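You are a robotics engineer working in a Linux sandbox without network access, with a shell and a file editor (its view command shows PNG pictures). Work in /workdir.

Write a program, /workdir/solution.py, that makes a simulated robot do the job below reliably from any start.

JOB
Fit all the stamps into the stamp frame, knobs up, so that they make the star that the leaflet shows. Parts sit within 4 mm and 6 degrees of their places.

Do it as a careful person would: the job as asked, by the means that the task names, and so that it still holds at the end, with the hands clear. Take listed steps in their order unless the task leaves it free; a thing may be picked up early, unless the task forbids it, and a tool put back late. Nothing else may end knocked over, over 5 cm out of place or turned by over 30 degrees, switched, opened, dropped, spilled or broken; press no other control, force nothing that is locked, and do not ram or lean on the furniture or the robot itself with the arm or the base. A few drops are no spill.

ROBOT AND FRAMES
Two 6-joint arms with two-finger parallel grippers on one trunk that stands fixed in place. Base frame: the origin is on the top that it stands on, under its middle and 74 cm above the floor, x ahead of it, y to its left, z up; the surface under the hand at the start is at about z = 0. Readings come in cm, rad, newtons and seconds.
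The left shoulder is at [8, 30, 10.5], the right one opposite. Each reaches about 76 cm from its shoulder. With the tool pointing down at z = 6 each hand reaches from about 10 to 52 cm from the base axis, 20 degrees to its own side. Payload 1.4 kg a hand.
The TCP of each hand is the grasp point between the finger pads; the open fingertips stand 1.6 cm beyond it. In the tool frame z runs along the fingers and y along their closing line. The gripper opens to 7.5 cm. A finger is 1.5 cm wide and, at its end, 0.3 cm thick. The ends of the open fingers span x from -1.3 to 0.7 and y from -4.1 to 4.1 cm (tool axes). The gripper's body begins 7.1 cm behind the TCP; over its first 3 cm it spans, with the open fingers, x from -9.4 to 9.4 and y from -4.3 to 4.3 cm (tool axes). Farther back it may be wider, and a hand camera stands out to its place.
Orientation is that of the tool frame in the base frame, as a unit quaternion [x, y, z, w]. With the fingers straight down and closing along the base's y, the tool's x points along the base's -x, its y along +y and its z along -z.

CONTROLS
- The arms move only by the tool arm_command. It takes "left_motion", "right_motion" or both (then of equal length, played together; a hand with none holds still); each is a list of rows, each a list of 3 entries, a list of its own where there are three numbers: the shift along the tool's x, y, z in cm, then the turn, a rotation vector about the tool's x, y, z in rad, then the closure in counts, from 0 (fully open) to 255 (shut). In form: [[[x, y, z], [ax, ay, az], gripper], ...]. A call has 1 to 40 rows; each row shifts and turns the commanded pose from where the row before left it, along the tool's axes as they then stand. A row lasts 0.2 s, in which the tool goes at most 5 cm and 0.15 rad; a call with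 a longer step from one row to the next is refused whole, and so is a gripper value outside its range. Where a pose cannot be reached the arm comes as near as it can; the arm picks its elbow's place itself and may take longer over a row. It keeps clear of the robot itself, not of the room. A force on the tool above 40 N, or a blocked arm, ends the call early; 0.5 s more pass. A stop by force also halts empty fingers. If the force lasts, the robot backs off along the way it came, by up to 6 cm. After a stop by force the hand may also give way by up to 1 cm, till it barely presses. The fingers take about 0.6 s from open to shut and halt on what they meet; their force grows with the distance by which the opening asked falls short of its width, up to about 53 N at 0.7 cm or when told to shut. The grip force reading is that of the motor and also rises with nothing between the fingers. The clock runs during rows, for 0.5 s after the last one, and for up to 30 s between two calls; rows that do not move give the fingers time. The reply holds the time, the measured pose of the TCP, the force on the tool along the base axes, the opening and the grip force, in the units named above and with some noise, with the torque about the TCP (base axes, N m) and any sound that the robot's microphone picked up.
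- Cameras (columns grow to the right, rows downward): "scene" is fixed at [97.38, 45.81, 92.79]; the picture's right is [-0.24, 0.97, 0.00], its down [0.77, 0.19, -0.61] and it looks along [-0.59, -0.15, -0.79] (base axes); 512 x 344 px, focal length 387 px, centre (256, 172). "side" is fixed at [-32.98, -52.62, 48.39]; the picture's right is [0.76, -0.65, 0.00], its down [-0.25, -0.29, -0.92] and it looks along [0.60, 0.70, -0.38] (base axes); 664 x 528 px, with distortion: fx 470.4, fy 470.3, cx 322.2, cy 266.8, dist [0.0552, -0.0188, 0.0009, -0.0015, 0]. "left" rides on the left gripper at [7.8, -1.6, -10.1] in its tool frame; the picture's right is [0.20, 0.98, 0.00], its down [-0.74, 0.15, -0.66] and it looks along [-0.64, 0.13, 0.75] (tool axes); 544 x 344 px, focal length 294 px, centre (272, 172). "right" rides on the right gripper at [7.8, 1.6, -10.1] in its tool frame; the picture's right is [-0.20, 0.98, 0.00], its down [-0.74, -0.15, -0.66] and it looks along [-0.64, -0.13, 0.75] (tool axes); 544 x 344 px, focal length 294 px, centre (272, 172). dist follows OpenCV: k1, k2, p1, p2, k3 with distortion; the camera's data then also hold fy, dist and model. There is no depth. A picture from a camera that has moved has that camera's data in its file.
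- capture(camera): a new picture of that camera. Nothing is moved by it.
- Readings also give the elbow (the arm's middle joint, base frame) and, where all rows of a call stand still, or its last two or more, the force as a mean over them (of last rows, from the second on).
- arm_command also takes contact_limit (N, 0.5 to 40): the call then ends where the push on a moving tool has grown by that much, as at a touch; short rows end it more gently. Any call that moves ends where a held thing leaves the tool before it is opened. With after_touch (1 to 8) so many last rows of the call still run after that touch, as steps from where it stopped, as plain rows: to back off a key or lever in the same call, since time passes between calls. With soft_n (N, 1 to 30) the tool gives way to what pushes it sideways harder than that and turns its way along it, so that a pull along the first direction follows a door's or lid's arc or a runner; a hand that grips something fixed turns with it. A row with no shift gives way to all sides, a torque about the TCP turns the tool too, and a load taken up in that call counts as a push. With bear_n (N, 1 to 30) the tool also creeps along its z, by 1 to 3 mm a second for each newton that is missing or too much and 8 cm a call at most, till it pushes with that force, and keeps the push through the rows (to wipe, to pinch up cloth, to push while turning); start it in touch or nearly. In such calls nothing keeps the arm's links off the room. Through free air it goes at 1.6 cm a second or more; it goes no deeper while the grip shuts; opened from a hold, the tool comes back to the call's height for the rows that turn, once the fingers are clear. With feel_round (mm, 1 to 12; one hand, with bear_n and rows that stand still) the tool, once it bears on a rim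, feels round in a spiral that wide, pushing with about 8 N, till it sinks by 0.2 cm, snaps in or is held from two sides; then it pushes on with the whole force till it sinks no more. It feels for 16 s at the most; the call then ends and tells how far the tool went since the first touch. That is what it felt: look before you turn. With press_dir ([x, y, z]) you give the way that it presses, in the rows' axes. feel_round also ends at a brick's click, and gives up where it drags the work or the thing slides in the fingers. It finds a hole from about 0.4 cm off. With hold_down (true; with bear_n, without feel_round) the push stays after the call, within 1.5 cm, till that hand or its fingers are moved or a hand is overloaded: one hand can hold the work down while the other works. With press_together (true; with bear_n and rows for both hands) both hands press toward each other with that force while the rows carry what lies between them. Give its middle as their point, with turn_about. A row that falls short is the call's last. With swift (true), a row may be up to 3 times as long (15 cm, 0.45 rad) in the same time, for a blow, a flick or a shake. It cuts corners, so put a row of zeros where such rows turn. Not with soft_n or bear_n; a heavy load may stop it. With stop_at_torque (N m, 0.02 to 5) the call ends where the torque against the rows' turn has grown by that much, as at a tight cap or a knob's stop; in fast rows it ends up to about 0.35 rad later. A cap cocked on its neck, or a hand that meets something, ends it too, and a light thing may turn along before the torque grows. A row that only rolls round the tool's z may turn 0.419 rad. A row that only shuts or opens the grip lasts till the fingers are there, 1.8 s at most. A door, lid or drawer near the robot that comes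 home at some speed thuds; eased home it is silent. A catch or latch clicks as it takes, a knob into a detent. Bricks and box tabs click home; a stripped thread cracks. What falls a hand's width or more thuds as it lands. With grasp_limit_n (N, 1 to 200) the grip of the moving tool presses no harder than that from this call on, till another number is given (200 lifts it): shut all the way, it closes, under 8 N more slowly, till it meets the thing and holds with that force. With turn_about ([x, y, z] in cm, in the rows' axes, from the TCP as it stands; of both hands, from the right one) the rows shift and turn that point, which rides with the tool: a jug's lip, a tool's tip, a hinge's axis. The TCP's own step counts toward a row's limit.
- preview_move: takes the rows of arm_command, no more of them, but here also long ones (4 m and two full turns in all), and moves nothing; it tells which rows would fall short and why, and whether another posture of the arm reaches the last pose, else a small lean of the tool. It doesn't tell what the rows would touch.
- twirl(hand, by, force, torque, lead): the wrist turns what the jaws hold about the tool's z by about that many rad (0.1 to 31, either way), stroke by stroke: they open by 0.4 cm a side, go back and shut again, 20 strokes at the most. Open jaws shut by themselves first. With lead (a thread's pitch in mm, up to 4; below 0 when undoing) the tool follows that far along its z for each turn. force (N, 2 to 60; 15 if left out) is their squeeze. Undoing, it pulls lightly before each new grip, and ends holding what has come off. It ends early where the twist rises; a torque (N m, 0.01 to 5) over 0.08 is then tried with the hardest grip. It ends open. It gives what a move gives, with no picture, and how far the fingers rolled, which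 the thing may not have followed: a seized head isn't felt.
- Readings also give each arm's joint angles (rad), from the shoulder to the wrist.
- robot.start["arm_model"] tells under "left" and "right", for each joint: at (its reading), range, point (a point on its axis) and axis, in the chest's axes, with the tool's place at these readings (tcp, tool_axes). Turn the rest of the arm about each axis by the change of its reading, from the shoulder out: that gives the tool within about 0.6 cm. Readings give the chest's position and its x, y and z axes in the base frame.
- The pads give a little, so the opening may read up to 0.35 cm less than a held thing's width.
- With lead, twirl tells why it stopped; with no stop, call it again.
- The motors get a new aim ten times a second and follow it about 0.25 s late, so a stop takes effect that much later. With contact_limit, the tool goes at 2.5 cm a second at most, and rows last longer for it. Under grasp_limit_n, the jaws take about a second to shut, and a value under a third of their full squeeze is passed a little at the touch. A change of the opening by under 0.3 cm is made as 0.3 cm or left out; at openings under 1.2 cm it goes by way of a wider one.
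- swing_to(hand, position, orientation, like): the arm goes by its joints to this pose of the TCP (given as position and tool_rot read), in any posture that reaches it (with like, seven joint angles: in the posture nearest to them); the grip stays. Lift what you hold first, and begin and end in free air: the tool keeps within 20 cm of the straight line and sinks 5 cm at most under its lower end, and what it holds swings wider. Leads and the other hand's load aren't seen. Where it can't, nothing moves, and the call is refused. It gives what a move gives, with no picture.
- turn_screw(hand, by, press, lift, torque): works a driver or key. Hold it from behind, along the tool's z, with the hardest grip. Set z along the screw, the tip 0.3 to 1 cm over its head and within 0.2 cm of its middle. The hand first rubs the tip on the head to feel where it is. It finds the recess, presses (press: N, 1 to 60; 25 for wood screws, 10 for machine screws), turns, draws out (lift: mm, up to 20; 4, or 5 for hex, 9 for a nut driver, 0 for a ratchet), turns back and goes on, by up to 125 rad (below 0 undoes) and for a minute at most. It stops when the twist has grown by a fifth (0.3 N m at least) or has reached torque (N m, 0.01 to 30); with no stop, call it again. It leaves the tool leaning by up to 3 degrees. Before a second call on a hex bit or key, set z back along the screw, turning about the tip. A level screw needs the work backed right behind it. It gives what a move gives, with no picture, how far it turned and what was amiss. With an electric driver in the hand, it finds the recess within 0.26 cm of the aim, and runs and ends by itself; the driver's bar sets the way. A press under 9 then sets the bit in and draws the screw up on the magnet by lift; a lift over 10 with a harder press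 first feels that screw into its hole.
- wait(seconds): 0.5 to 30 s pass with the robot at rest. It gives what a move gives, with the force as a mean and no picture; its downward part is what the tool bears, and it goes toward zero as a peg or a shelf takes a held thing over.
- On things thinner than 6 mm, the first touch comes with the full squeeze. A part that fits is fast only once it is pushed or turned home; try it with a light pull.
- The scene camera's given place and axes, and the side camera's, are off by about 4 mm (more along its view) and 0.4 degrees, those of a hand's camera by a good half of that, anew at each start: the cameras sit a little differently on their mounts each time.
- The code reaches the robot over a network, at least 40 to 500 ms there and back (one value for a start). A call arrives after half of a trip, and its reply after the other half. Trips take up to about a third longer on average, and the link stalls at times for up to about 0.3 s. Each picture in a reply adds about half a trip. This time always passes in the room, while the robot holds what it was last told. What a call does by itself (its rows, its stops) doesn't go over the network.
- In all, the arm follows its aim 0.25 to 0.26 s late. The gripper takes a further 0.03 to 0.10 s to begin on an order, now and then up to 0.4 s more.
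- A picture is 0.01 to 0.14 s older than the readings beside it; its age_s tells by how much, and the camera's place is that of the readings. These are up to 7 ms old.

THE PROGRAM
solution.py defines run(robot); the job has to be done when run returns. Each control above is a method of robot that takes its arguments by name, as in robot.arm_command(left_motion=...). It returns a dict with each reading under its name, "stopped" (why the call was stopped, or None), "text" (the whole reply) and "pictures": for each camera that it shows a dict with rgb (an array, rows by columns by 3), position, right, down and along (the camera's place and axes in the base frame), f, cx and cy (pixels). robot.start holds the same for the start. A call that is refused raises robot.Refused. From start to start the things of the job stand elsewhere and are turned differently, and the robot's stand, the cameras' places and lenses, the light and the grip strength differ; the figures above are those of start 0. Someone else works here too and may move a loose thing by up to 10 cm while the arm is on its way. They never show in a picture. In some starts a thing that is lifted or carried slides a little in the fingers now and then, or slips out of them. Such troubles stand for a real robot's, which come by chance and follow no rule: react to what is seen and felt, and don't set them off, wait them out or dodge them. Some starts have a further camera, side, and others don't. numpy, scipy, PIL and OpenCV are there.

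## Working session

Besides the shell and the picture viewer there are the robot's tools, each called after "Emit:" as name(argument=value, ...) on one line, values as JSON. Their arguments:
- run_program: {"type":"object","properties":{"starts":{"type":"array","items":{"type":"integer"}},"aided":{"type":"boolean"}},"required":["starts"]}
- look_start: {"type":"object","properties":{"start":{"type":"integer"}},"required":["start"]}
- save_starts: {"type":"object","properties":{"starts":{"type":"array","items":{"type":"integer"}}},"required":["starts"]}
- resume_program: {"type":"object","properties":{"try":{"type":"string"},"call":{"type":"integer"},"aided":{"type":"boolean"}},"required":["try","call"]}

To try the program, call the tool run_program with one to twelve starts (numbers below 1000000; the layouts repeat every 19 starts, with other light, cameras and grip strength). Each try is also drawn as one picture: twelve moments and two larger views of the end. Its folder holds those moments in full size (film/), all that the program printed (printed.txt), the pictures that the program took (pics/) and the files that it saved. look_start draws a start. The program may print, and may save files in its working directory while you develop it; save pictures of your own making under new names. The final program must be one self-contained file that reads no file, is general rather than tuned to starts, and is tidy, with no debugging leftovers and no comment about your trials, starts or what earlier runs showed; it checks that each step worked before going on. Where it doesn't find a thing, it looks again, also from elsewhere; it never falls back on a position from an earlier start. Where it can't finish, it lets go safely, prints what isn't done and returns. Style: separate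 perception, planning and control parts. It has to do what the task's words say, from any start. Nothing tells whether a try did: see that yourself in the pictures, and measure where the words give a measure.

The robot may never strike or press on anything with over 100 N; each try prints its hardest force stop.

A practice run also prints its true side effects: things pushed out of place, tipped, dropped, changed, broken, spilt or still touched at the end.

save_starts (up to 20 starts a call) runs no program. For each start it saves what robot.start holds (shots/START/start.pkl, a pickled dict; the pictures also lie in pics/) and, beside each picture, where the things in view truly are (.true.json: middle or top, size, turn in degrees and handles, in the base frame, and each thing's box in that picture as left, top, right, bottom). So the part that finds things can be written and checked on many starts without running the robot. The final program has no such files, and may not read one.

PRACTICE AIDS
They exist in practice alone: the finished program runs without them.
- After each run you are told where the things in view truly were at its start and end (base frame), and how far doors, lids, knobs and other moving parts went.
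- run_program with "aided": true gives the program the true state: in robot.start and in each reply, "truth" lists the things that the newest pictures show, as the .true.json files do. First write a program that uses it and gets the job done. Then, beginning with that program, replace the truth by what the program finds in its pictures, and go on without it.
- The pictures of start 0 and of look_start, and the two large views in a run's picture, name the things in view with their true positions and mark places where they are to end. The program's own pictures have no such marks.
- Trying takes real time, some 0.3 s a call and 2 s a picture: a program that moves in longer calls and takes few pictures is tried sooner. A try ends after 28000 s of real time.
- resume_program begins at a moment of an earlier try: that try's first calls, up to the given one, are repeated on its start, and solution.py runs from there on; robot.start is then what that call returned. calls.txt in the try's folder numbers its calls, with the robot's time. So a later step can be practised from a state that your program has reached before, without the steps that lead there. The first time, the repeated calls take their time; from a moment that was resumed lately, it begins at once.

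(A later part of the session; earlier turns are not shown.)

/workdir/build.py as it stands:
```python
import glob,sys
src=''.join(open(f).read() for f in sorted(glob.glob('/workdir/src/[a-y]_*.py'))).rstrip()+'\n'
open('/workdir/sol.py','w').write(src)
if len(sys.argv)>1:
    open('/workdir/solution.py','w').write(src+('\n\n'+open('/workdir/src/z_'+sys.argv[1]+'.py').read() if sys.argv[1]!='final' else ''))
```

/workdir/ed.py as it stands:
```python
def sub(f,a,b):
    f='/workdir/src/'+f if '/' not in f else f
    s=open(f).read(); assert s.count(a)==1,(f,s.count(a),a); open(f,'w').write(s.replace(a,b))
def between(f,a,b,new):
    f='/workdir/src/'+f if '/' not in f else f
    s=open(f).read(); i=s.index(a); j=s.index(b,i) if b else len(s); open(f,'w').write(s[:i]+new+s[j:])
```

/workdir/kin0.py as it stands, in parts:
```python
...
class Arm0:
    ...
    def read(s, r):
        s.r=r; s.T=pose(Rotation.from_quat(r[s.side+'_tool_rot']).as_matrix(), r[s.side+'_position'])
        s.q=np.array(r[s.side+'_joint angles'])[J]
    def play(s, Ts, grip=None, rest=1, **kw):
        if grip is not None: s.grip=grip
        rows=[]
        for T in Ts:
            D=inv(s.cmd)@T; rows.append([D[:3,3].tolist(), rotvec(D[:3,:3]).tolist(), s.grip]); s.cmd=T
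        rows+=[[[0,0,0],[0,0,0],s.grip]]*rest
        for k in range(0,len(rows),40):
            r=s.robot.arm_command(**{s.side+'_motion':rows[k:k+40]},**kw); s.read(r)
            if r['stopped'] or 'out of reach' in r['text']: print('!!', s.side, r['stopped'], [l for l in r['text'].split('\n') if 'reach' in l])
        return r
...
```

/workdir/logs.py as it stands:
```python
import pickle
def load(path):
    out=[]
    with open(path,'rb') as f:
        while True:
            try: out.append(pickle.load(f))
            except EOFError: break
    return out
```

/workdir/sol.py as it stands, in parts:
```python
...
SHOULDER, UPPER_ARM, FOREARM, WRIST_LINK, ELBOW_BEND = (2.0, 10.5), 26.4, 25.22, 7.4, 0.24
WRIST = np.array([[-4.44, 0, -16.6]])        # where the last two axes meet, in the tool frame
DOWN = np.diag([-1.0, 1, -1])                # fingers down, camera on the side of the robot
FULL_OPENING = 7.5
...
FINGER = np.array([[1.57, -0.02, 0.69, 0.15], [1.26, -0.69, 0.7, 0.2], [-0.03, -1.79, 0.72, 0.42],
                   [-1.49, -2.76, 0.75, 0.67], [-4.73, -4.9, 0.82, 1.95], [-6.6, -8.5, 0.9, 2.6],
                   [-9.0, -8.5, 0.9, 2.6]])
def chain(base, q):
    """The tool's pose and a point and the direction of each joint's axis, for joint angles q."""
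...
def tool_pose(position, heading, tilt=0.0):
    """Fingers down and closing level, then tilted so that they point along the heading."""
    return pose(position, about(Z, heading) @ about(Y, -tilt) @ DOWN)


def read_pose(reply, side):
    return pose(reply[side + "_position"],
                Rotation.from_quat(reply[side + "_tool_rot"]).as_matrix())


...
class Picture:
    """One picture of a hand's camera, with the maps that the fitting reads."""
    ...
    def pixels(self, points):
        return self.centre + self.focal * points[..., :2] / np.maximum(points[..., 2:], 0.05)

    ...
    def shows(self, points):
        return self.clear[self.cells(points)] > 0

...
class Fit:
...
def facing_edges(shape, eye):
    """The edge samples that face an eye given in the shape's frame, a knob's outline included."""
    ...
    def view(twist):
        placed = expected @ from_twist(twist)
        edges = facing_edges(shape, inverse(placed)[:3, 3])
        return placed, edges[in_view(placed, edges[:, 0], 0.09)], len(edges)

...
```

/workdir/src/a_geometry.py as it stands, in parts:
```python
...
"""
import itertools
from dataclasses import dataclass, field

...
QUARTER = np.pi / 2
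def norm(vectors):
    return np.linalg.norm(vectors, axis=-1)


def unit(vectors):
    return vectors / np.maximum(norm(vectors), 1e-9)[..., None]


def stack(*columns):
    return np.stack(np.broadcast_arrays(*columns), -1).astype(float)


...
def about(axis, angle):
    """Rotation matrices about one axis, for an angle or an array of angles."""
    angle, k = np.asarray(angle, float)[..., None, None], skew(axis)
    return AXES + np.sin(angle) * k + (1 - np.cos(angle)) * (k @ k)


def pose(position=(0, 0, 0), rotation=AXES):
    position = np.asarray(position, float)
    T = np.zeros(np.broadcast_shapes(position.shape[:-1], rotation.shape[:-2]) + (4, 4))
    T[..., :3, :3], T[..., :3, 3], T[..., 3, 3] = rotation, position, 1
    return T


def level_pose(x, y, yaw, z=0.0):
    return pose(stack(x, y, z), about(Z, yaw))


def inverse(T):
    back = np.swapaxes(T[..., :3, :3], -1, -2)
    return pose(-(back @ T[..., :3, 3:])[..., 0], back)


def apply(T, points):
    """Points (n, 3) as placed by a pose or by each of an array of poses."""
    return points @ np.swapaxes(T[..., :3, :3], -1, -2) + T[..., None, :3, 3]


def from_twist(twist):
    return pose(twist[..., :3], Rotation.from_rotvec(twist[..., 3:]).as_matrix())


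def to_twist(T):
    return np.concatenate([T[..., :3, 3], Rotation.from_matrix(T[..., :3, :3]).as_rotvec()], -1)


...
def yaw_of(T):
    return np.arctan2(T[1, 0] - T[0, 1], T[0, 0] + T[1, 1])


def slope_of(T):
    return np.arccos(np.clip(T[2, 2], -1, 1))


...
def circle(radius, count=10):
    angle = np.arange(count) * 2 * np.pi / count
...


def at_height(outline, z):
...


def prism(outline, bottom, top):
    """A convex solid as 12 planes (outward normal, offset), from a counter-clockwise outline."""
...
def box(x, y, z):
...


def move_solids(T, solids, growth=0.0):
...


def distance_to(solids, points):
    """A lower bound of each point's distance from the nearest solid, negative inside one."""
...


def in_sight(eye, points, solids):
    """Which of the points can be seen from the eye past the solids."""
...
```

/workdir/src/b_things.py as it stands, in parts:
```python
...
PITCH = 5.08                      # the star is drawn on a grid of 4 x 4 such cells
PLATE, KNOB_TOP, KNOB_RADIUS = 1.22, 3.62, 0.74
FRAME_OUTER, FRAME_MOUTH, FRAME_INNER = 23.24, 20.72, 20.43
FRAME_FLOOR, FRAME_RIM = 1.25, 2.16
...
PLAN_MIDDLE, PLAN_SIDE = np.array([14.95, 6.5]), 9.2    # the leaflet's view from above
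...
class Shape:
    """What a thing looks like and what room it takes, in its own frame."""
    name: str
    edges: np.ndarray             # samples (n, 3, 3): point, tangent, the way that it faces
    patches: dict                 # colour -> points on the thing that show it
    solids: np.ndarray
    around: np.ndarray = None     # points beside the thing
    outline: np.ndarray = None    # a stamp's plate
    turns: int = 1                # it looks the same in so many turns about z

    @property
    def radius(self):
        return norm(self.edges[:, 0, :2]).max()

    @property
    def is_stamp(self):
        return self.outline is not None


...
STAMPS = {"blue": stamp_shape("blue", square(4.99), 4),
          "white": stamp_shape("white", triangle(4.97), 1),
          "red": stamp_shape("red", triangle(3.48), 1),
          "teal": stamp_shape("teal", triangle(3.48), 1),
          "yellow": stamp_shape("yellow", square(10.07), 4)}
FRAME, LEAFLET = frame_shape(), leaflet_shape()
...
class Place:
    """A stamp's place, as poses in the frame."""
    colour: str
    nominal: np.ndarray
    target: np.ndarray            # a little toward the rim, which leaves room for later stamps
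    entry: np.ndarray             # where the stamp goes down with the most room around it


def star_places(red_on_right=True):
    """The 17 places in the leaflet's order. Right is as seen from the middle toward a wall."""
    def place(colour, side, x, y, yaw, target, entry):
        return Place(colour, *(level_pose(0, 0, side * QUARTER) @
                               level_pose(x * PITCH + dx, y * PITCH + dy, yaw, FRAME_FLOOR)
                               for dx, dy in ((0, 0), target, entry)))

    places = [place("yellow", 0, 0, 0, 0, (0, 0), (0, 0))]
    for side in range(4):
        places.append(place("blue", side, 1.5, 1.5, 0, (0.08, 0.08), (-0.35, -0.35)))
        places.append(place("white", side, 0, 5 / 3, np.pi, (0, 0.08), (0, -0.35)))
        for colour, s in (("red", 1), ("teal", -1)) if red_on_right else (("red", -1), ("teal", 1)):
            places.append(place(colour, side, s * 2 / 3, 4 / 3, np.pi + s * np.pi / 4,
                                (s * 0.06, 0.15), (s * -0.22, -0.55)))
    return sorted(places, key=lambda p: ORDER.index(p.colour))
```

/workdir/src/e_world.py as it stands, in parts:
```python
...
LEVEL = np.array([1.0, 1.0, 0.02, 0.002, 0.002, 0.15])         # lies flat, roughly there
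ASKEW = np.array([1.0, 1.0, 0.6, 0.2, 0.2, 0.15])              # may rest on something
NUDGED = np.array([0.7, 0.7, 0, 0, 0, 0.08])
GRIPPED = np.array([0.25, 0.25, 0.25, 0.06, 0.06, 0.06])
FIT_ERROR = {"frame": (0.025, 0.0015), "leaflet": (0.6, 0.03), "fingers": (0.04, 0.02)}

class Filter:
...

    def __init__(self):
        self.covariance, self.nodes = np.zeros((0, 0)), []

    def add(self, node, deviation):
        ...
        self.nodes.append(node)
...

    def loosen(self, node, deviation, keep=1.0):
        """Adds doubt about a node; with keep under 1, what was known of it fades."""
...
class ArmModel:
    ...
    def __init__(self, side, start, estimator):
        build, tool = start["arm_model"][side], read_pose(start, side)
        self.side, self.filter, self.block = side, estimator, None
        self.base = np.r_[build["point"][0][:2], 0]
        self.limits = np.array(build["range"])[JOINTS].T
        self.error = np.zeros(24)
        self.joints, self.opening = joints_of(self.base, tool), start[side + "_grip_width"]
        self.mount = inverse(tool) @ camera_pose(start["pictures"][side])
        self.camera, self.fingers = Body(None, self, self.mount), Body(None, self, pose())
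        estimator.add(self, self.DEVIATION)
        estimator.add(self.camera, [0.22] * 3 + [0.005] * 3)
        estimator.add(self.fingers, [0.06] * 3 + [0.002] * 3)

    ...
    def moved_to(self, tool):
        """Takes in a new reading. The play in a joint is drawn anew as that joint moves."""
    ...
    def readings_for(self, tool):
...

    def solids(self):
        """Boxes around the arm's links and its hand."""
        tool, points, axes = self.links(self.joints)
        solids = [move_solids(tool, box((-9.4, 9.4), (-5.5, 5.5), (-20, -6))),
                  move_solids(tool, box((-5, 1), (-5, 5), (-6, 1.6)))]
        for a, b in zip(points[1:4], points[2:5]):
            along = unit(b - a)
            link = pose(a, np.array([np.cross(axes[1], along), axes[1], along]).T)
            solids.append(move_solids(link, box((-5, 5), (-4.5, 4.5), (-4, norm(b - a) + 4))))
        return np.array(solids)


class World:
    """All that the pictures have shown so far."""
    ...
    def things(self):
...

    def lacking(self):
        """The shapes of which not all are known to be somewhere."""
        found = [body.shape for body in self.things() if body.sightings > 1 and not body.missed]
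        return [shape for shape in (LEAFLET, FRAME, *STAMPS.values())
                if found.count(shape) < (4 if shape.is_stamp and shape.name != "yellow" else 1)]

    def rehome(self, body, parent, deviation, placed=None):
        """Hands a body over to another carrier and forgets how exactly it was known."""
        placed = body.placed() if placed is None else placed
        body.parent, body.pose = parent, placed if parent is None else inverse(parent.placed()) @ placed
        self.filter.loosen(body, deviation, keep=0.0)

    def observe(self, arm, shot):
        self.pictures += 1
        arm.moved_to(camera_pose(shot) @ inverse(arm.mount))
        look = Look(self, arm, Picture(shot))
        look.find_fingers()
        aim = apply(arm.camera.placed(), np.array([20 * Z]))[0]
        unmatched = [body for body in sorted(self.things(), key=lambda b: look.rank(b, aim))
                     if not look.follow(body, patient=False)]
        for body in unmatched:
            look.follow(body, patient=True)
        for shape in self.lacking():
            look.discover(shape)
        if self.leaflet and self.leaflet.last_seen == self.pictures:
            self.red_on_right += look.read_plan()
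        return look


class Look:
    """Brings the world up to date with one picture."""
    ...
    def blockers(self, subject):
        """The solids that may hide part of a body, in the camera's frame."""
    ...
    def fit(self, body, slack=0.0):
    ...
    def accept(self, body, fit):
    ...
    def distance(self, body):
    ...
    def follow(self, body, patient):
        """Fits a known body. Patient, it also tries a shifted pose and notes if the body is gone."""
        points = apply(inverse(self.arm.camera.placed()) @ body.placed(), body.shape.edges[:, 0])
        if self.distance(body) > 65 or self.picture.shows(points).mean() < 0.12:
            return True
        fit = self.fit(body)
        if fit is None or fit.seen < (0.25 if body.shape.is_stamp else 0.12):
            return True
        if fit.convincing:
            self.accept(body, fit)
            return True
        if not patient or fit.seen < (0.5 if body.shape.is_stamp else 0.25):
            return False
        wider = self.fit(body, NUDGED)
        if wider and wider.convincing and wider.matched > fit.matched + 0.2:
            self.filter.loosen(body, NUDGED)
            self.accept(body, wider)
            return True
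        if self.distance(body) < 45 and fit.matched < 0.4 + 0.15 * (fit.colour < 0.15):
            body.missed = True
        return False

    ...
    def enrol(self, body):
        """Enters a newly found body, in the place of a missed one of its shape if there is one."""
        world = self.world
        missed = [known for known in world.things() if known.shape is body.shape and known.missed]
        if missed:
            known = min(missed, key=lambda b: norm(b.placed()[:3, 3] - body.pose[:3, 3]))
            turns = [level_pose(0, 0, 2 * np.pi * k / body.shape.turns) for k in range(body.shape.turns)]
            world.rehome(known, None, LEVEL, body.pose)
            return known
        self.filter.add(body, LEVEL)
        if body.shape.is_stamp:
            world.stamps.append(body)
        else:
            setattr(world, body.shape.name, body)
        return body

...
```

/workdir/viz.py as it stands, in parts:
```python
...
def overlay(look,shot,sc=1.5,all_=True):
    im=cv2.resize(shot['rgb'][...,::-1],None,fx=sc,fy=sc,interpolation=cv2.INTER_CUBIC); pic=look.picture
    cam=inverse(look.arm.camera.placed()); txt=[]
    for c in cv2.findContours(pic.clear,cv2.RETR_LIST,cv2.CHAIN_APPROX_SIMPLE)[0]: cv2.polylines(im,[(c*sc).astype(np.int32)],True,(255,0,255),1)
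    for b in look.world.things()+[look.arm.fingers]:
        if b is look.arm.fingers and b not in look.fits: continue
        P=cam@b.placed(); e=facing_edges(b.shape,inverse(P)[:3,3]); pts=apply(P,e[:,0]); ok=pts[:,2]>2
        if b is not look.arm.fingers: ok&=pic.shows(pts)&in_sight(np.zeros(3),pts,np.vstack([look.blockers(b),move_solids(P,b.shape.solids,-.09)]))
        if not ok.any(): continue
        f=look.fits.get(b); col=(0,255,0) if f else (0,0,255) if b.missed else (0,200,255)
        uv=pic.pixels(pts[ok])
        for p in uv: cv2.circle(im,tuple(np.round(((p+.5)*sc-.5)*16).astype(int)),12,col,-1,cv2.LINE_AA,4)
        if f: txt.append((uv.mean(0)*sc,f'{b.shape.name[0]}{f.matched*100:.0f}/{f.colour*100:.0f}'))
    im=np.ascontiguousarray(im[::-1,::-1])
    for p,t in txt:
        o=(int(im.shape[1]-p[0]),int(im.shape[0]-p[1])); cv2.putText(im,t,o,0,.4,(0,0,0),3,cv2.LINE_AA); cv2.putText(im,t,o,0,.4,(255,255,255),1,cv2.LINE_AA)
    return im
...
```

View /workdir/v/a.png

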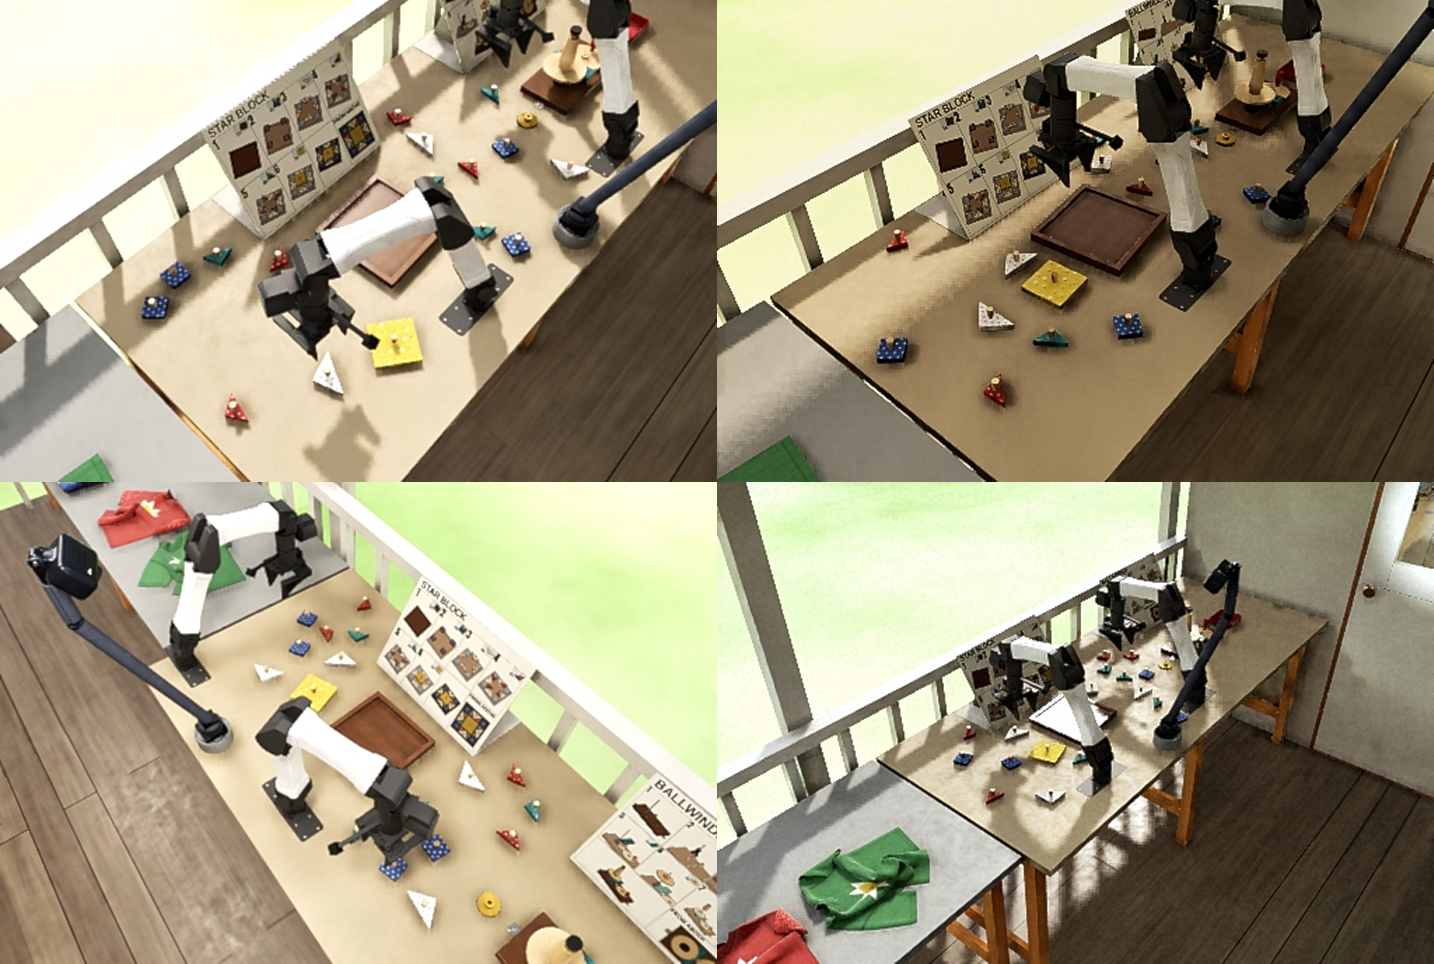

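```bash
cd /workdir && python - <<'E'
from logs import load
L=load('runs/005_start3/log.pkl'); print([ (r['left_grip_width'],r['left_grip_force']) for n,k,r,d,_ in L[1:6]]); print(L[3][2]['text']); print(L[3][2].keys())
E
cat > src/f_paths.py <<'E'
# ======================================================================================
# Planning: free paths
# ======================================================================================

TRAVEL_HEIGHT = 10.6              # of the TCP: a held stamp passes over all knobs
LOW_MARGIN, TALL_MARGIN = 0.35, 1.5
JOINT_MARGIN, LEAST_BEND = 0.04, 0.15
TABLE = box((-10, 75), (-200, 200), (-10, 0))
RAILING = box((71, 90), (-200, 200), (-10, 60))
WORKPLACE = 57.0                  # it reaches so far to either side of the leaflet's middle
# What stands on the next workplace to the right, with y counted from the leaflet's middle.
NEIGHBOURS = np.array([box((18, 42), (-200, -59), (0, 12)), box((24, 35), (-200, -62), (0, 22)),
                       box((50, 75), (-200, -56), (0, 27))])


def hand_balls(arm, opening):
    """Balls (x, y, z, radius) in the tool frame that cover the hand and its camera."""
    balls = list(itertools.product((-7.5, -4.4, -1.2), (-3.3, 0, 3.3), [-9.0], [2.0]))
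    balls += [(WRIST[0, 0], 0, -12.5, 3.4), (*arm.mount[:3, 3], 1.9)]
    balls += [(*arm.mount[:3, 3] * [share, share, 1.15], 1.5) for share in (0.35, 0.7)]
    for z in (1.1, 0.3, -0.6, -1.6, -2.8, -4.2, -5.8):
        back, front, thickness = (np.interp(-z, -FINGER[:, 0], size) for size in FINGER.T[1:])
        radius = max(0.45, 0.6 * thickness)
        balls += [(x, sign * (opening + thickness) / 2, z, radius)
                  for x in np.linspace(back + radius, front - radius, 3) for sign in (1, -1)]
    return np.array(balls)


def stance_of(arm, tool):
    """The wrist's azimuth and radius, the TCP's height, and the tool's roll, pitch and lean."""
    wrist = apply(tool, WRIST)[0] - arm.base
    azimuth = np.arctan2(wrist[1], wrist[0])
    turns = Rotation.from_matrix(about(Z, -azimuth) @ tool[:3, :3] @ DOWN).as_euler("ZYX")
    return np.r_[azimuth, norm(wrist[:2]), tool[2, 3], turns]


def tool_at(arm, stance):
    azimuth, radius, height, roll, pitch, lean = np.moveaxis(stance, -1, 0)
    rotation = about(Z, azimuth + roll) @ about(Y, pitch) @ about(X, lean) @ DOWN
    position = arm.base + stack(radius * np.cos(azimuth), radius * np.sin(azimuth), 0)
    position = position - rotation @ WRIST[0]
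    position[..., 2] = height
    return pose(position, rotation)


def raised(tool, height):
    """The tool lifted by a height: straight up, or backing off as well if it lies very flat."""
    backing = np.maximum(0, norm(tool[..., :2, 2]) - 0.6)[..., None] * tool[..., :3, 2] * [1, 1, 0]
    return pose(np.asarray(height)[..., None] * (Z - 1.6 * backing)) @ tool


def hovering(tool):
    return raised(tool, np.maximum(0, TRAVEL_HEIGHT - tool[..., 2, 3]))


def straight(start, goal, count=8):
    return start @ from_twist(np.linspace(0, 1, count)[:, None] * to_twist(inverse(start) @ goal))


def joint_room(arm, q):
    """How far the joints are from their limits and the elbow from being stretched."""
    room = np.minimum(q - arm.limits[0], arm.limits[1] - q).min(-1)
    return np.minimum(room, q[..., 2] - ELBOW_BEND - LEAST_BEND)


class Space:
    """What one arm has to keep clear of."""

    def __init__(self, world, arm, opening, others, ignoring=()):
        self.arm, self.hand = arm, hand_balls(arm, opening)
        self.low = [body for body in (world.frame, *world.stamps)
                    if body and not body.missed and body.parent is not arm and body not in ignoring]
        self.load = np.vstack([np.zeros((0, 3))] + [apply(stamp.pose, stamp.shape.edges[::4, 0])
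                                                    for stamp in world.stamps if stamp.parent is arm])
        if world.leaflet:
            middle = world.leaflet.placed()[1, 3]
            leaflet = world.leaflet.solids()
        else:
            middle = 34.0
            leaflet = np.vstack([move_solids(pose([48, y, 0]), LEAFLET.solids) for y in (-40, 0, 40)])
        self.own_base = prism(circle(4.2) + arm.base[:2], 0, 14)[None]
        fixtures = [solid for solid in world.fixtures if distance_to(solid[None], arm.base + Z) > 0]
        self.tall = np.vstack([leaflet, move_solids(pose(middle * Y), NEIGHBOURS), [RAILING],
                               fixtures, *others])

    def clearance(self, tools):
        """For each pose of the tool, the room left beyond the margins; negative if there is none."""
        q = self.arm.readings_for(tools)
        _, points, axes = self.arm.links(q)
        hand, radii = apply(tools, self.hand[:, :3]), self.hand[:, 3]
        links = np.linspace(points[:, 1:4], points[:, 2:5], 5, axis=1).reshape(len(q), -1, 3)
        motor = points[:, 4:5] + 7 * axes[:, 4:5]
        tall = np.hstack([distance_to(self.tall, hand) - radii,
                          distance_to(self.tall, apply(tools, self.load)),
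                          distance_to(self.tall, links) - 4.2, distance_to(self.tall, motor) - 3.4])
        upper_arm = np.linspace(points[:, 1], points[:, 2], 7, axis=1)
        own = np.minimum(distance_to(self.own_base, hand),
                         norm(hand[:, :, None] - upper_arm[:, None]).min(-1) - 4.2)
        gaps = np.minimum(hand[..., 2], own - 0.6)
        for body in self.low:
            near = norm(hand - body.placed()[:3, 3]) < body.shape.radius + 7
            if near.any():
                gaps[near] = np.minimum(gaps[near], distance_to(body.solids(), hand[near]))
        return np.minimum.reduce([tall.min(1) - TALL_MARGIN, (gaps - radii).min(1) - LOW_MARGIN,
                                  50 * (joint_room(self.arm, q) - JOINT_MARGIN)])

    def lets_down(self, tool, spare=0.0):
        """Whether the tool can come down from travel height to this pose."""
        return self.clearance(straight(hovering(tool), tool, 6)).min() > spare

    def route(self, goal):
        """Legs of poses from where the tool is to a goal at travel height; None if there is none.

        A hand that begins too close to something may leave, if it gets no closer on the way."""
        start = hovering(self.arm.placed())
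        ends = np.array([stance_of(self.arm, start), stance_of(self.arm, goal)])
        for radius in (np.inf, 38, 31, 25, 19, 14):
            drawn_in = np.minimum(ends, [np.inf, radius] + [np.inf] * 4)
            for corners in ([drawn_in[0], drawn_in[1]], [np.r_[ends[1, 0], drawn_in[0, 1:]]],
                            [np.r_[ends[0, 0], drawn_in[1, 1:]]], [drawn_in[0]], [drawn_in[1]]):
                stances = [ends[0], *corners, ends[1]]
                legs = [tool_at(self.arm, np.linspace(a, b, 2 + int(norm((b - a) * [20, .5, .5, 6, 6, 6]))))
                        for a, b in zip(stances, stances[1:]) if np.abs(b - a).max() > 1e-6]
                room = self.clearance(np.concatenate([start[None], *legs]))
                free = np.maximum.accumulate(room > 0)
                if free[-1] and room[free].min() > 0 and room.min() > room[0] - 0.3 - room[0] * free[0]:
                    return [straight(self.arm.placed(), start), *legs]
        return None


def parking_poses(world, arm):
    """Poses, best first, in which an arm is folded up out of the other's way."""
    outward = np.sign(arm.base[1])
    stances = [(outward * np.radians(azimuth), 18, 12.5, 0, -0.1, 0) for azimuth in (65, 40, 15, -10, -35)]
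    tools = tool_at(arm, np.array(stances))
    return tools[Space(world, arm, 0, []).clearance(tools) > 0]


# ======================================================================================
# Planning: where to look
# ======================================================================================

class Search:
    """Chooses views that show most of the table that hasn't been searched yet."""
    RINGS = (18, 13, 0.0), (28, 14, 0.05), (37, 15, 0.1), (42, 14, 0.35)     # radius, height, tilt

    def __init__(self, world):
        self.world, self.random = world, np.random.default_rng(world.pictures)
        self.spots = stack(np.arange(2, 70, 3.5)[:, None], np.arange(-90, 91, 3.5), 1.5).reshape(-1, 3)
        self.unseen = np.ones(len(self.spots))

    def shown(self, camera, solids):
        """Which spots a hand's camera at this pose shows well, past the fingers and these solids."""
        x, y, z = apply(inverse(camera), self.spots).T
        shown = (z > 5) & (np.abs(x) < 0.8 * z) & (np.abs(y) < 0.48 * z) & (norm(stack(x, y, z)) < 42)
        shown &= (np.abs(x) > 0.3 * z) | (y < 0.02 * z)
        shown[shown] = in_sight(camera[:3, 3], self.spots[shown], solids)
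        return shown

    def screens(self, arm):
        world = self.world
        return np.vstack([world.fixtures, *([world.leaflet.solids()] if world.leaflet else []),
                          *(other.solids() for other in world.arms.values() if other is not arm)])

    def note(self, arm):
        self.unseen[self.shown(arm.camera.placed(), self.screens(arm))] *= 0.2

    def hopes(self):
        hopes = np.ones(len(self.spots))
        if self.world.leaflet:
            hopes *= np.abs(self.spots[:, 1] - self.world.leaflet.placed()[1, 3]) < WORKPLACE
        for point, spread in self.world.doubts():
            hopes += 1500 / spread ** 2 * np.exp(-(norm(self.spots - point) / spread) ** 2 / 2)
        return hopes * self.unseen

    def views(self, active):
        """Arms and poses of their tools, the most rewarding first."""
        hopes, views = self.hopes(), []
        for arm in self.world.arms.values():
            stances = np.array([(azimuth, radius, height, 0, -tilt, 0) for radius, height, tilt in self.RINGS
                                for azimuth in np.arange(-1.6, 1.7, 0.2)])
            stances[:, [0, 1, 3]] += self.random.uniform(-1, 1, (len(stances), 3)) * [0.1, 2, 0.4]
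            effort = 5 + 8 * (arm is not active) + norm(
                (stances - stance_of(arm, arm.placed())) * [3, 0.08, 0, 1.5, 1.5, 0])
            tools, screens = tool_at(arm, stances), self.screens(arm)
            views += [(hopes[self.shown(tool @ arm.mount, screens)].sum() / cost, arm, tool)
                      for tool, cost in zip(tools, effort)]
        return [view[1:] for view in sorted(views, key=lambda view: -view[0])]


E
cat > src/g_moves.py <<'E'
# ======================================================================================
# Planning: which stamp goes where, and in which grip
# ======================================================================================

PICK_OPENING, RELEASE_OPENING = 3.5, 2.6
PINCH_HEIGHT = 2.7                # where on the knob the pads take hold
SEATED_SHIFT, SEATED_TURN, SEATED_SLOPE = 0.33, np.radians(4.5), np.radians(3)
ENTRY_ROOM, LEAST_ROOM = 0.35, 0.1
PLACING_TILTS = np.radians([21, 36])      # the steepest grips for the frame: preferred, at need


@dataclass(eq=False)
class Move:
    """One stamp's way, to a place in the frame or to a free spot on the table."""
    arm: ArmModel
    stamp: Body
    grip: np.ndarray              # the tool's pose in the stamp's frame
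    place: Place = None
    turn: np.ndarray = None       # which of its like-looking turns the stamp gets at the place
    spot: np.ndarray = None
    cost: float = 0.0


def plate_corners(shape, placed):
    return apply(placed, at_height(shape.outline, 0))


def misfit(shape, placed, wanted):
    """How far, seen from above, the plate's corners are from where they are wanted, at most."""
    return norm((plate_corners(shape, placed) - plate_corners(shape, wanted))[..., :2]).max(-1)


def polygon_gap(a, b):
    """The gap between convex polygons (..., n, 2), negative where they overlap."""
    def beyond(a, b):
        normals = unit((np.roll(a, -1, -2) - a)[..., ::-1] * [1, -1])
        heights = ((b[..., None, :, :] - a[..., None, :]) * normals[..., None, :]).sum(-1)
        return heights.min(-1).max(-1)

    return np.maximum(beyond(a, b), beyond(b, a))


def roomiest(place, neighbours, wanted):
    """The pose in the frame near a place's target that has up to so much room, and its room."""
    shape, best = STAMPS[place.colour], place.target
    steps = np.linspace(-1, 1, 17)
    grid = stack(steps[:, None, None], steps[:, None], 0.03 * steps[::4]).reshape(-1, 3)
    for scale in (1, 0.15):
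        poses = best @ level_pose(*(scale * grid).T)
        corners = plate_corners(shape, poses)[..., :2]
        room = FRAME_INNER / 2 - np.abs(corners).max((1, 2))
        for other in neighbours:
            if norm(other.pose[:2, 3] - best[:2, 3]) < other.shape.radius + shape.radius + 1:
                room = np.minimum(room, polygon_gap(corners, plate_corners(other.shape, other.pose)[:, :2]))
        k = np.argmax(np.minimum(room, wanted) - 0.1 * misfit(shape, poses, place.target))
        best = poses[k]
    return best, room[k]


def knob_grips(arm):
    """Poses of the tool in a stamp's frame that pinch its knob, and what each one's tilt costs."""
    heading, tilt = (grid.ravel() for grid in np.meshgrid(
        np.radians(np.arange(0, 360, 7.5)), np.radians([-20, -10, 0, 10, 20, 28, 35, 42, 48, 52, 55])))
    pinch = stack(-0.15, 0, 0.5 + 0.45 * np.sin(tilt))
    grips = tool_pose(PINCH_HEIGHT * Z, heading, tilt) @ pose(-pinch) @ inverse(arm.fingers.pose)
    return grips, 6 * (tilt - 0.1) ** 2


def strain(arm, tools):
    """How awkward it is for the arm to come down to each pose; infinite if it can't."""
    q = arm.readings_for(np.stack([tools, hovering(tools)]))
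    room = joint_room(arm, q).min(0) - JOINT_MARGIN - 0.03
    cost = 0.04 / (np.maximum(room, 0) + 0.03) + 0.15 * q[0, ..., 5] ** 2 + (q[0, ..., 4] - QUARTER) ** 2
    return np.where(room > 0, cost, np.inf)


def cheapest_first(costs, most):
    order = np.argsort(costs, axis=None)[:most]
    return [np.unravel_index(k, costs.shape) for k in order if np.isfinite(costs.flat[k])]


class Planner:
    """Chooses the next move from what the world shows."""

    def __init__(self, world):
        self.world = world
        self.layouts = {way: star_places(way) for way in (True, False)}
        self.failures = collections.Counter()     # by stamp
        self.shunned = []                         # stamps and grips that didn't work

    @property
    def places(self):
        return self.layouts[bool(self.world.red_on_right >= 0)]

    def in_frame(self):
        return [stamp for stamp in self.world.stamps
                if stamp.parent is self.world.frame and not stamp.missed]

    def seated(self):
        """The stamps that lie flat in their places, by place."""
        seats = {}
        for stamp, place in itertools.product(self.in_frame(), self.places):
            if stamp.shape.name == place.colour:
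                offset = inverse(place.nominal) @ stamp.pose
                turn = np.angle(np.exp(1j * stamp.shape.turns * yaw_of(offset))) / stamp.shape.turns
                if norm(offset[:3, 3]) < SEATED_SHIFT and abs(turn) < SEATED_TURN \
                        and slope_of(offset) < SEATED_SLOPE:
                    seats[place] = stamp
        return seats

    def open_places(self):
        """The empty places of the leaflet's first unfinished step."""
        seats = self.seated()
        empty = [place for place in self.places if place not in seats]
        return [place for place in empty if place.colour == empty[0].colour]

    def space(self, arm, opening, ignoring=()):
        """The space of an arm once the other is parked."""
        others = []
        for other in self.world.arms.values():
            if other is not arm:
                tools = parking_poses(self.world, other)
                others.append(other.solids(other.readings_for(tools[0]) if len(tools) else None))
        return Space(self.world, arm, opening, others, ignoring)

    def entry(self, place, stamp, wanted=ENTRY_ROOM):
        return roomiest(place, [other for other in self.in_frame() if other is not stamp], wanted)

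    def grips(self, arm, stamp, placed):
        """The grips in which the arm could have the stamp, and their costs."""
        if stamp.parent is arm and placed is None:
            return inverse(stamp.pose)[None], np.zeros(1)
        grips, costs = knob_grips(arm)
        for failed in self.shunned:
            if failed.stamp is stamp and failed.arm is arm:
                costs = costs + 2 * np.exp(-norm(to_twist(inverse(failed.grip) @ grips)[:, 3:]) / 0.3)
        return grips, costs + strain(arm, (stamp.placed() if placed is None else placed) @ grips)

    def arms_for(self, stamp):
        return [stamp.parent] if isinstance(stamp.parent, ArmModel) else list(self.world.arms.values())

    def to_frame(self, stamp, places, tilt, spot=None):
        """The best move that takes a stamp straight to one of the places, from a spot if given."""
        moves, held = [], spot is None and isinstance(stamp.parent, ArmModel)
        source = stamp.placed() if spot is None else spot
        ends = list(itertools.product(places, stamp.shape.like_turns))
        goals = np.array([self.world.frame.placed() @ place.target @ turn for place, turn in ends])
        for arm in self.arms_for(stamp) if held else self.world.arms.values():
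            grips, costs = self.grips(arm, stamp, spot)
            usable = np.isfinite(costs) & (grips[:, 2, 2] < -np.cos(tilt + 0.15 * held))
            if not usable.any():
                continue
            grips = grips[usable]
            costs = costs[usable] + strain(arm, goals[:, None] @ grips)
            picking = self.space(arm, PICK_OPENING, [stamp])
            placing = self.space(arm, RELEASE_OPENING, [stamp])
            for end, k in cheapest_first(costs, 150):
                if (held or picking.lets_down(source @ grips[k], 0.1)) \
                        and placing.lets_down(goals[end] @ grips[k], -0.2 if held else 0.1):
                    moves.append(Move(arm, stamp, grips[k], *ends[end], cost=costs[end, k]))
                    break
        return min(moves, key=lambda move: move.cost, default=None)

    def best_grip(self, arm, stamp, ignoring=()):
        grips, costs = self.grips(arm, stamp, None)
        space = self.space(arm, PICK_OPENING, [stamp, *ignoring])
        for k in cheapest_first(costs, 300):
            if stamp.parent is arm or space.lets_down(stamp.placed() @ grips[k]):
                return Move(arm, stamp, grips[k], cost=costs[k])
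        return None

    def free_spots(self, stamp):
        """Spots on the table with room for the stamp, and how unhandy each is for the frame's arm."""
        world = self.world
        spots = stack(np.arange(12, 50, 2.0)[:, None],
                      world.leaflet.placed()[1, 3] + np.arange(-42, 43, 2.0), 0).reshape(-1, 3)
        solids = [body.solids() for body in world.things() if body is not stamp and not body.missed]
        room = distance_to(np.vstack([world.fixtures, *solids]), spots + 0.5 * Z) - stamp.shape.radius
        reach = {arm: norm(spots - arm.base) for arm in world.arms.values()}
        free = (room > 1.2) & (np.min(list(reach.values()), 0) > 13 + stamp.shape.radius)
        if stamp.parent is None:
            free &= norm(spots - stamp.pose[:3, 3]) > 8
        placer = min(reach, key=lambda arm: norm(world.frame.placed()[:3, 3] - arm.base))
        costs = ((reach[placer] - 30) / 12) ** 2 + 1.5 / np.clip(room, 1, 4)
        return spots[free], (costs + norm(spots - stamp.placed()[:3, 3]) / 60)[free]

    def to_table(self, stamp, places=(), tilt=None):
        """The best move to a free spot; given places, to one from which the stamp gets there."""
        moves = [move for arm in self.arms_for(stamp) if (move := self.best_grip(arm, stamp))]
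        spots, unhandy = self.free_spots(stamp)
        goals = pose(spots[:, None], about(Z, np.radians(np.arange(0, 360, 20))))
        for move in sorted(moves, key=lambda move: move.cost):
            costs = unhandy[:, None] + strain(move.arm, goals @ move.grip)
            space, trials = self.space(move.arm, PICK_OPENING, [stamp]), 0
            for k in cheapest_first(costs, 400):
                if trials < 25 and space.lets_down(goals[k] @ move.grip, 0.1):
                    trials += 1
                    if not places or self.to_frame(stamp, places, tilt, goals[k]):
                        move.spot, move.cost = goals[k], move.cost + costs[k]
                        return move
        return None

    def deliver(self, stamps, places):
        """The best move that brings one of the stamps to one of the places, or nearer to it."""
        stamps = sorted(stamps, key=lambda stamp: self.failures[stamp])
        for tilt in PLACING_TILTS:
            moves = [move for stamp in stamps if (move := self.to_frame(stamp, places, tilt))]
            if moves:
                return min(moves, key=lambda move: move.cost + 3 * self.failures[move.stamp])
            for stamp in stamps:
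                if move := self.to_table(stamp, places, tilt):
                    return move
        return None

    def make_way(self, stamps):
        """A move that takes away a loose stamp which is in the way of picking one of these."""
        loose = [stamp for stamp in self.world.stamps if stamp.parent is None]
        for stamp, arm in itertools.product(stamps, self.world.arms.values()):
            if wish := self.best_grip(arm, stamp, loose):
                for other in loose:
                    alone = self.space(arm, PICK_OPENING, [s for s in loose if s is not other] + [stamp])
                    if other is not stamp and not alone.lets_down(stamp.placed() @ wish.grip) \
                            and (move := self.to_table(other)):
                        return move
        return None

    def crowding(self, places):
        """A seated stamp that has to be set better before these places have room, with its place."""
        for place in places:
            if self.entry(place, None)[1] < LEAST_ROOM:
                offsets = {seat: min(misfit(stamp.shape, stamp.pose, seat.target @ turn)
                                     for turn in stamp.shape.like_turns) - 0.05 * self.failures[stamp]
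                           for seat, stamp in self.seated().items()
                           if self.entry(place, stamp)[1] > self.entry(place, None)[1] + 0.005}
                if offsets and max(offsets.values()) > 0.06:
                    return max(offsets, key=offsets.get)
        return None

    def next_move(self):
        """The next move of an empty hand; None if there is none to be made."""
        places, seats = self.open_places(), self.seated()
        strays = [stamp for stamp in self.in_frame() if stamp not in seats.values()]
        if strays:
            stray = max(strays, key=lambda stamp: stamp.pose[2, 3])
            return self.move_for(stray)
        if seat := self.crowding(places):
            self.failures[seats[seat]] += 1
            if move := self.to_frame(seats[seat], [seat], PLACING_TILTS[-1]):
                return move
        stamps = [stamp for stamp in self.world.stamps if stamp.parent is None and not stamp.missed
                  and stamp.shape.name == places[0].colour]
        return self.deliver(stamps, places) or self.make_way(stamps)

    def move_for(self, stamp):
        """Where a held or stray stamp goes: toward its place if its step has come, else aside."""
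        places = [place for place in self.open_places() if place.colour == stamp.shape.name]
        return (places and self.deliver([stamp], places)) or self.to_table(stamp)


E
cat > src/h_control.py <<'E'
# ======================================================================================
# Control: driving the arms
# ======================================================================================

FRICTION = np.array([5, 13, 10.5, 7.5, 7.5, 6]) / 1000      # how far each joint trails its command
BRISK, GENTLE, ROW_TURN, MOST_ROWS = 4.0, 1.3, 0.135, 40    # cm and rad a row, rows a call
EMPTY_GRIP = 0.7                  # narrower than this, the fingers hold no knob


class Setback(Exception):
    """A step did not work, and the job has to be planned anew from where it stands."""


class Driver:
    """Sends the arms along paths, and keeps the world in step with the readings and pictures."""

    def __init__(self, robot, world):
        self.robot, self.world = robot, world
        self.told = {arm: arm.joints for arm in world.arms.values()}
        self.closure = dict.fromkeys(self.told, 0)
        self.parked = set()

    def look(self, arm):
        return self.world.observe(arm, self.robot.capture(camera=arm.side)["pictures"][arm.side])

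    def send(self, arm, twists):
        rows = [[twist[:3].tolist(), twist[3:].tolist(), self.closure[arm]] for twist in twists]
        reply = self.robot.arm_command(**{arm.side + "_motion": rows})
        for each in self.told:
            each.opening = reply[each.side + "_grip_width"]
            each.moved_to(read_pose(reply, each.side))
        if reply["stopped"] or "out of reach" in reply["text"] or "would meet" in reply["text"]:
            self.told[arm] = arm.joints
            raise Setback(reply["stopped"] or "the arm fell short")
        if self.world.held_by(arm) and arm.opening < EMPTY_GRIP:
            raise Setback("the stamp has slipped out")

    def set_opening(self, arm, opening):
        """Sets the opening that the fingers take from the next row on."""
        self.closure[arm] = round(255 * (1 - opening / FULL_OPENING))

    def grip(self, arm, opening):
        self.set_opening(arm, opening)
        self.send(arm, np.zeros((2, 6)))

    def follow(self, arm, legs, step=BRISK):
        """Runs along legs of true poses, each joint's command leading by that joint's friction."""
        stops = [arm.joints]
        for leg in legs:
            q = np.vstack([stops[-1], arm.readings_for(leg[1:])])
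            tools = chain(arm.base, q)[0]
            twists = to_twist(inverse(tools[:-1]) @ tools[1:])
            rows = np.r_[0, np.maximum(norm(twists[:, :3]) / step, norm(twists[:, 3:]) / ROW_TURN).cumsum()]
            if rows[-1] > 0.02 or leg is legs[-1]:
                shares = np.linspace(0, rows[-1], 2 + int(rows[-1]))[1:]
                stops += list(stack(*(np.interp(shares, rows, joint) for joint in q.T)))
                stops += stops[-1:] * (rows[-1] > 2)
        change = np.diff(stops, axis=0) / FRICTION
        commands = stops[1:] + FRICTION * change / (np.abs(change) + 0.12)
        self.parked.discard(arm)
        self.play(arm, commands)
        self.told[arm] = self.told[arm] + 0.3 * np.clip(arm.joints - stops[-1], -FRICTION, FRICTION)

    def play(self, arm, commands):
        """Sends joint commands as rows; a step that is too long for one row is split."""
        joints = [self.told[arm]]
        for command in commands:
            twist = to_twist(inverse(chain(arm.base, joints[-1])[0]) @ chain(arm.base, command)[0])
            parts = 1 + int(max(norm(twist[:3]) / 4.7, norm(twist[3:]) / 0.145))
            joints += list(np.linspace(joints[-1], command, parts + 1)[1:])
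        tools = chain(arm.base, np.array(joints))[0]
        twists = to_twist(inverse(tools[:-1]) @ tools[1:])
        for first in range(0, len(twists), MOST_ROWS):
            self.told[arm] = joints[min(first + MOST_ROWS, len(twists))]
            self.send(arm, twists[first:first + MOST_ROWS])

    def shift(self, arm, tool, step=GENTLE):
        self.follow(arm, [straight(arm.placed(), tool)], step)

    def space(self, arm):
        others = [other.solids() for other in self.told if other is not arm]
        return Space(self.world, arm, max(arm.opening, PICK_OPENING), others)

    def travel(self, arm, goal):
        """Goes to a goal at travel height; False, and nothing moves, if no way there is free."""
        space = self.space(arm)
        legs = space.clearance(goal[None])[0] > 0 and space.route(goal)
        if legs:
            self.follow(arm, legs)
        return bool(legs)

    def park(self, arm):
        if arm not in self.parked:
            self.set_opening(arm, 0)
            if any(self.travel(arm, tool) for tool in parking_poses(self.world, arm)):
                self.parked.add(arm)

    def clear_for(self, arm):
        for other in self.told:
            if other is not arm:
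                self.park(other)


# ======================================================================================
# Control: the job
# ======================================================================================

MOST_STEPS, MOST_SETBACKS, MOST_VIEWS = 110, 40, 45
NEAR_KNOB = 3.2                   # the height over the grip from which the last look is taken
OVER_PLATES, INSIDE, TOUCHING = PLATE + 0.4, 0.5, 0.06      # heights of a stamp over the floor


class Job:
    def __init__(self, robot):
        self.world = World(robot.start)
        self.planner, self.driver = Planner(self.world), Driver(robot, self.world)
        self.active = self.world.arms["left"]
        for arm in self.world.arms.values():
            self.world.observe(arm, robot.start["pictures"][arm.side])

    def use(self, arm):
        self.active = arm
        self.driver.clear_for(arm)

    def search(self, views):
        """Looks over the table from ever new places until nothing is lacking."""
        search = Search(self.world)
        for _ in range(views):
            if not self.world.lacking():
                return
            for arm, tool in search.views(self.active):
                if self.planner.space(arm, 0).clearance(tool[None])[0] > 0:
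                    self.use(arm)
                    self.driver.set_opening(arm, 0)
                    if self.driver.travel(arm, tool):
                        self.driver.look(arm)
                        search.note(arm)
                        break

    def hover_over(self, arm, tool):
        if not self.driver.travel(arm, hovering(tool)):
            raise Setback("no way is free")

    def see(self, arm, *bodies):
        """Takes a picture in which these bodies have to show, from a little aside at need."""
        for aside in (0, 1, -2):
            if aside:
                self.driver.shift(arm, pose(0.4 * Z) @ arm.placed() @ level_pose(0, 0, 0.03 * aside))
            fits = self.driver.look(arm).fits
            unseen = [body for body in bodies if body not in fits]
            if not unseen:
                return
            if any(body.missed for body in unseen):
                break
        raise Setback(f"the {unseen[0].shape.name} one isn't where it was expected")

    def pick(self, move):
        arm, stamp, driver = move.arm, move.stamp, self.driver
        self.use(arm)
        driver.set_opening(arm, PICK_OPENING)
        self.hover_over(arm, stamp.placed() @ move.grip)
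        for height, allowed in ((NEAR_KNOB, 2.5), (0, 0.8)):
            expected = stamp.placed()
            self.see(arm, stamp)
            tool = stamp.placed() @ move.grip
            if misfit(stamp.shape, stamp.placed(), expected) > allowed \
                    or not self.planner.space(arm, PICK_OPENING, [stamp]).lets_down(tool, -0.3):
                raise Setback("the stamp lies differently than planned")
            driver.shift(arm, raised(tool, height), 2.0 if height else GENTLE)
        if norm(arm.placed()[:3, 3] - tool[:3, 3]) > 0.15:
            driver.shift(arm, tool)
        if norm(arm.placed()[:3, 3] - tool[:3, 3]) > 0.45:
            raise Setback("the fingers did not get to the knob")
        driver.grip(arm, 0)
        if not EMPTY_GRIP < arm.opening < 2 * KNOB_RADIUS + 0.4:
            raise Setback("the fingers did not close on the knob")
        self.world.take_up(stamp, arm)
        driver.shift(arm, hovering(arm.placed()), 2.0)
        self.see(arm, stamp)

    def steer(self, move, goal, tolerance, looks=3):
        """Brings the held stamp to goal() by readings and pictures; returns what it is off by."""
        arm, stamp = move.arm, move.stamp

        def error():
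            corners = plate_corners(stamp.shape, stamp.placed()) - plate_corners(stamp.shape, wanted)
            return max(norm(corners[:, :2]).max(), np.abs(corners[:, 2]).max() / 3)

        wanted = goal()
        for _ in range(looks):
            for _ in range(4):
                self.driver.shift(arm, wanted @ inverse(stamp.pose))
                if error() < 0.8 * tolerance:
                    break
            self.see(arm, stamp)
            wanted = goal()
            if error() < tolerance:
                break
        return error()

    def put_in_frame(self, move):
        arm, stamp, frame, planner = move.arm, move.stamp, self.world.frame, self.planner

        def goal(height, room):
            return lambda: (frame.placed() @ pose(height * Z) @ planner.entry(move.place, stamp, room)[0]
                            @ move.turn)

        expected = goal(0, ENTRY_ROOM)()
        self.hover_over(arm, expected @ inverse(stamp.pose))
        self.see(arm, stamp, frame)
        if misfit(stamp.shape, goal(0, ENTRY_ROOM)(), expected) > 1.5:
            raise Setback("the frame has moved")
        room = planner.entry(move.place, stamp)[1]
        if room < 0:
            raise Setback("the place has no room")
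        tolerance = np.clip(0.5 * room, 0.06, 0.2)
        if self.steer(move, goal(OVER_PLATES, ENTRY_ROOM), tolerance, 4) > max(room, 0.15):
            raise Setback("the stamp could not be lined up")
        self.driver.shift(arm, goal(INSIDE, ENTRY_ROOM)() @ inverse(stamp.pose), 0.6)
        self.see(arm, stamp)
        if plate_corners(stamp.shape, inverse(frame.placed()) @ stamp.placed())[:, 2].max() \
                > FRAME_FLOOR + PLATE - 0.2:
            raise Setback("the stamp has caught on an edge")
        if self.steer(move, goal(TOUCHING, 0.03), 0.07, 2) > 0.3:
            raise Setback("the stamp did not get to its place")
        self.let_go(arm)
        if planner.seated().get(move.place) is not stamp:
            raise Setback("the stamp does not sit in its place")

    def put_on_table(self, move):
        self.hover_over(move.arm, move.spot @ inverse(move.stamp.pose))
        self.see(move.arm, move.stamp)
        if not norm(self.planner.free_spots(move.stamp)[0] - move.spot[:3, 3]).min() < 2.5:
            raise Setback("the spot is not free")
        self.driver.shift(move.arm, raised(move.spot @ inverse(move.stamp.pose), 1.0), 2.0)
        self.steer(move, lambda: move.spot, 0.15, 2)
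        self.let_go(move.arm)

    def let_go(self, arm):
        stamp = self.world.held_by(arm)
        self.world.put_down(stamp)
        self.driver.grip(arm, RELEASE_OPENING)
        self.driver.shift(arm, hovering(arm.placed()), 2.0)
        self.see(arm, stamp)

    def recover(self):
        """Gets the active hand back up after a setback, and notes a stamp that it has lost."""
        arm = self.active
        stamp = self.world.held_by(arm)
        if stamp and arm.opening < EMPTY_GRIP:
            self.world.lose(stamp)
        if not self.world.held_by(arm) and arm.placed()[2, 3] < TRAVEL_HEIGHT - 2:
            self.driver.grip(arm, max(RELEASE_OPENING, arm.opening + 0.4 * (arm.opening < PICK_OPENING - 0.5)))
        self.driver.shift(arm, hovering(arm.placed()))
        self.driver.look(arm)

    def inspect(self):
        """Looks at the whole frame once more; True if every stamp still sits in its place."""
        since = self.world.pictures
        arm, middle = self.active, self.world.frame.placed()[:3, 3]
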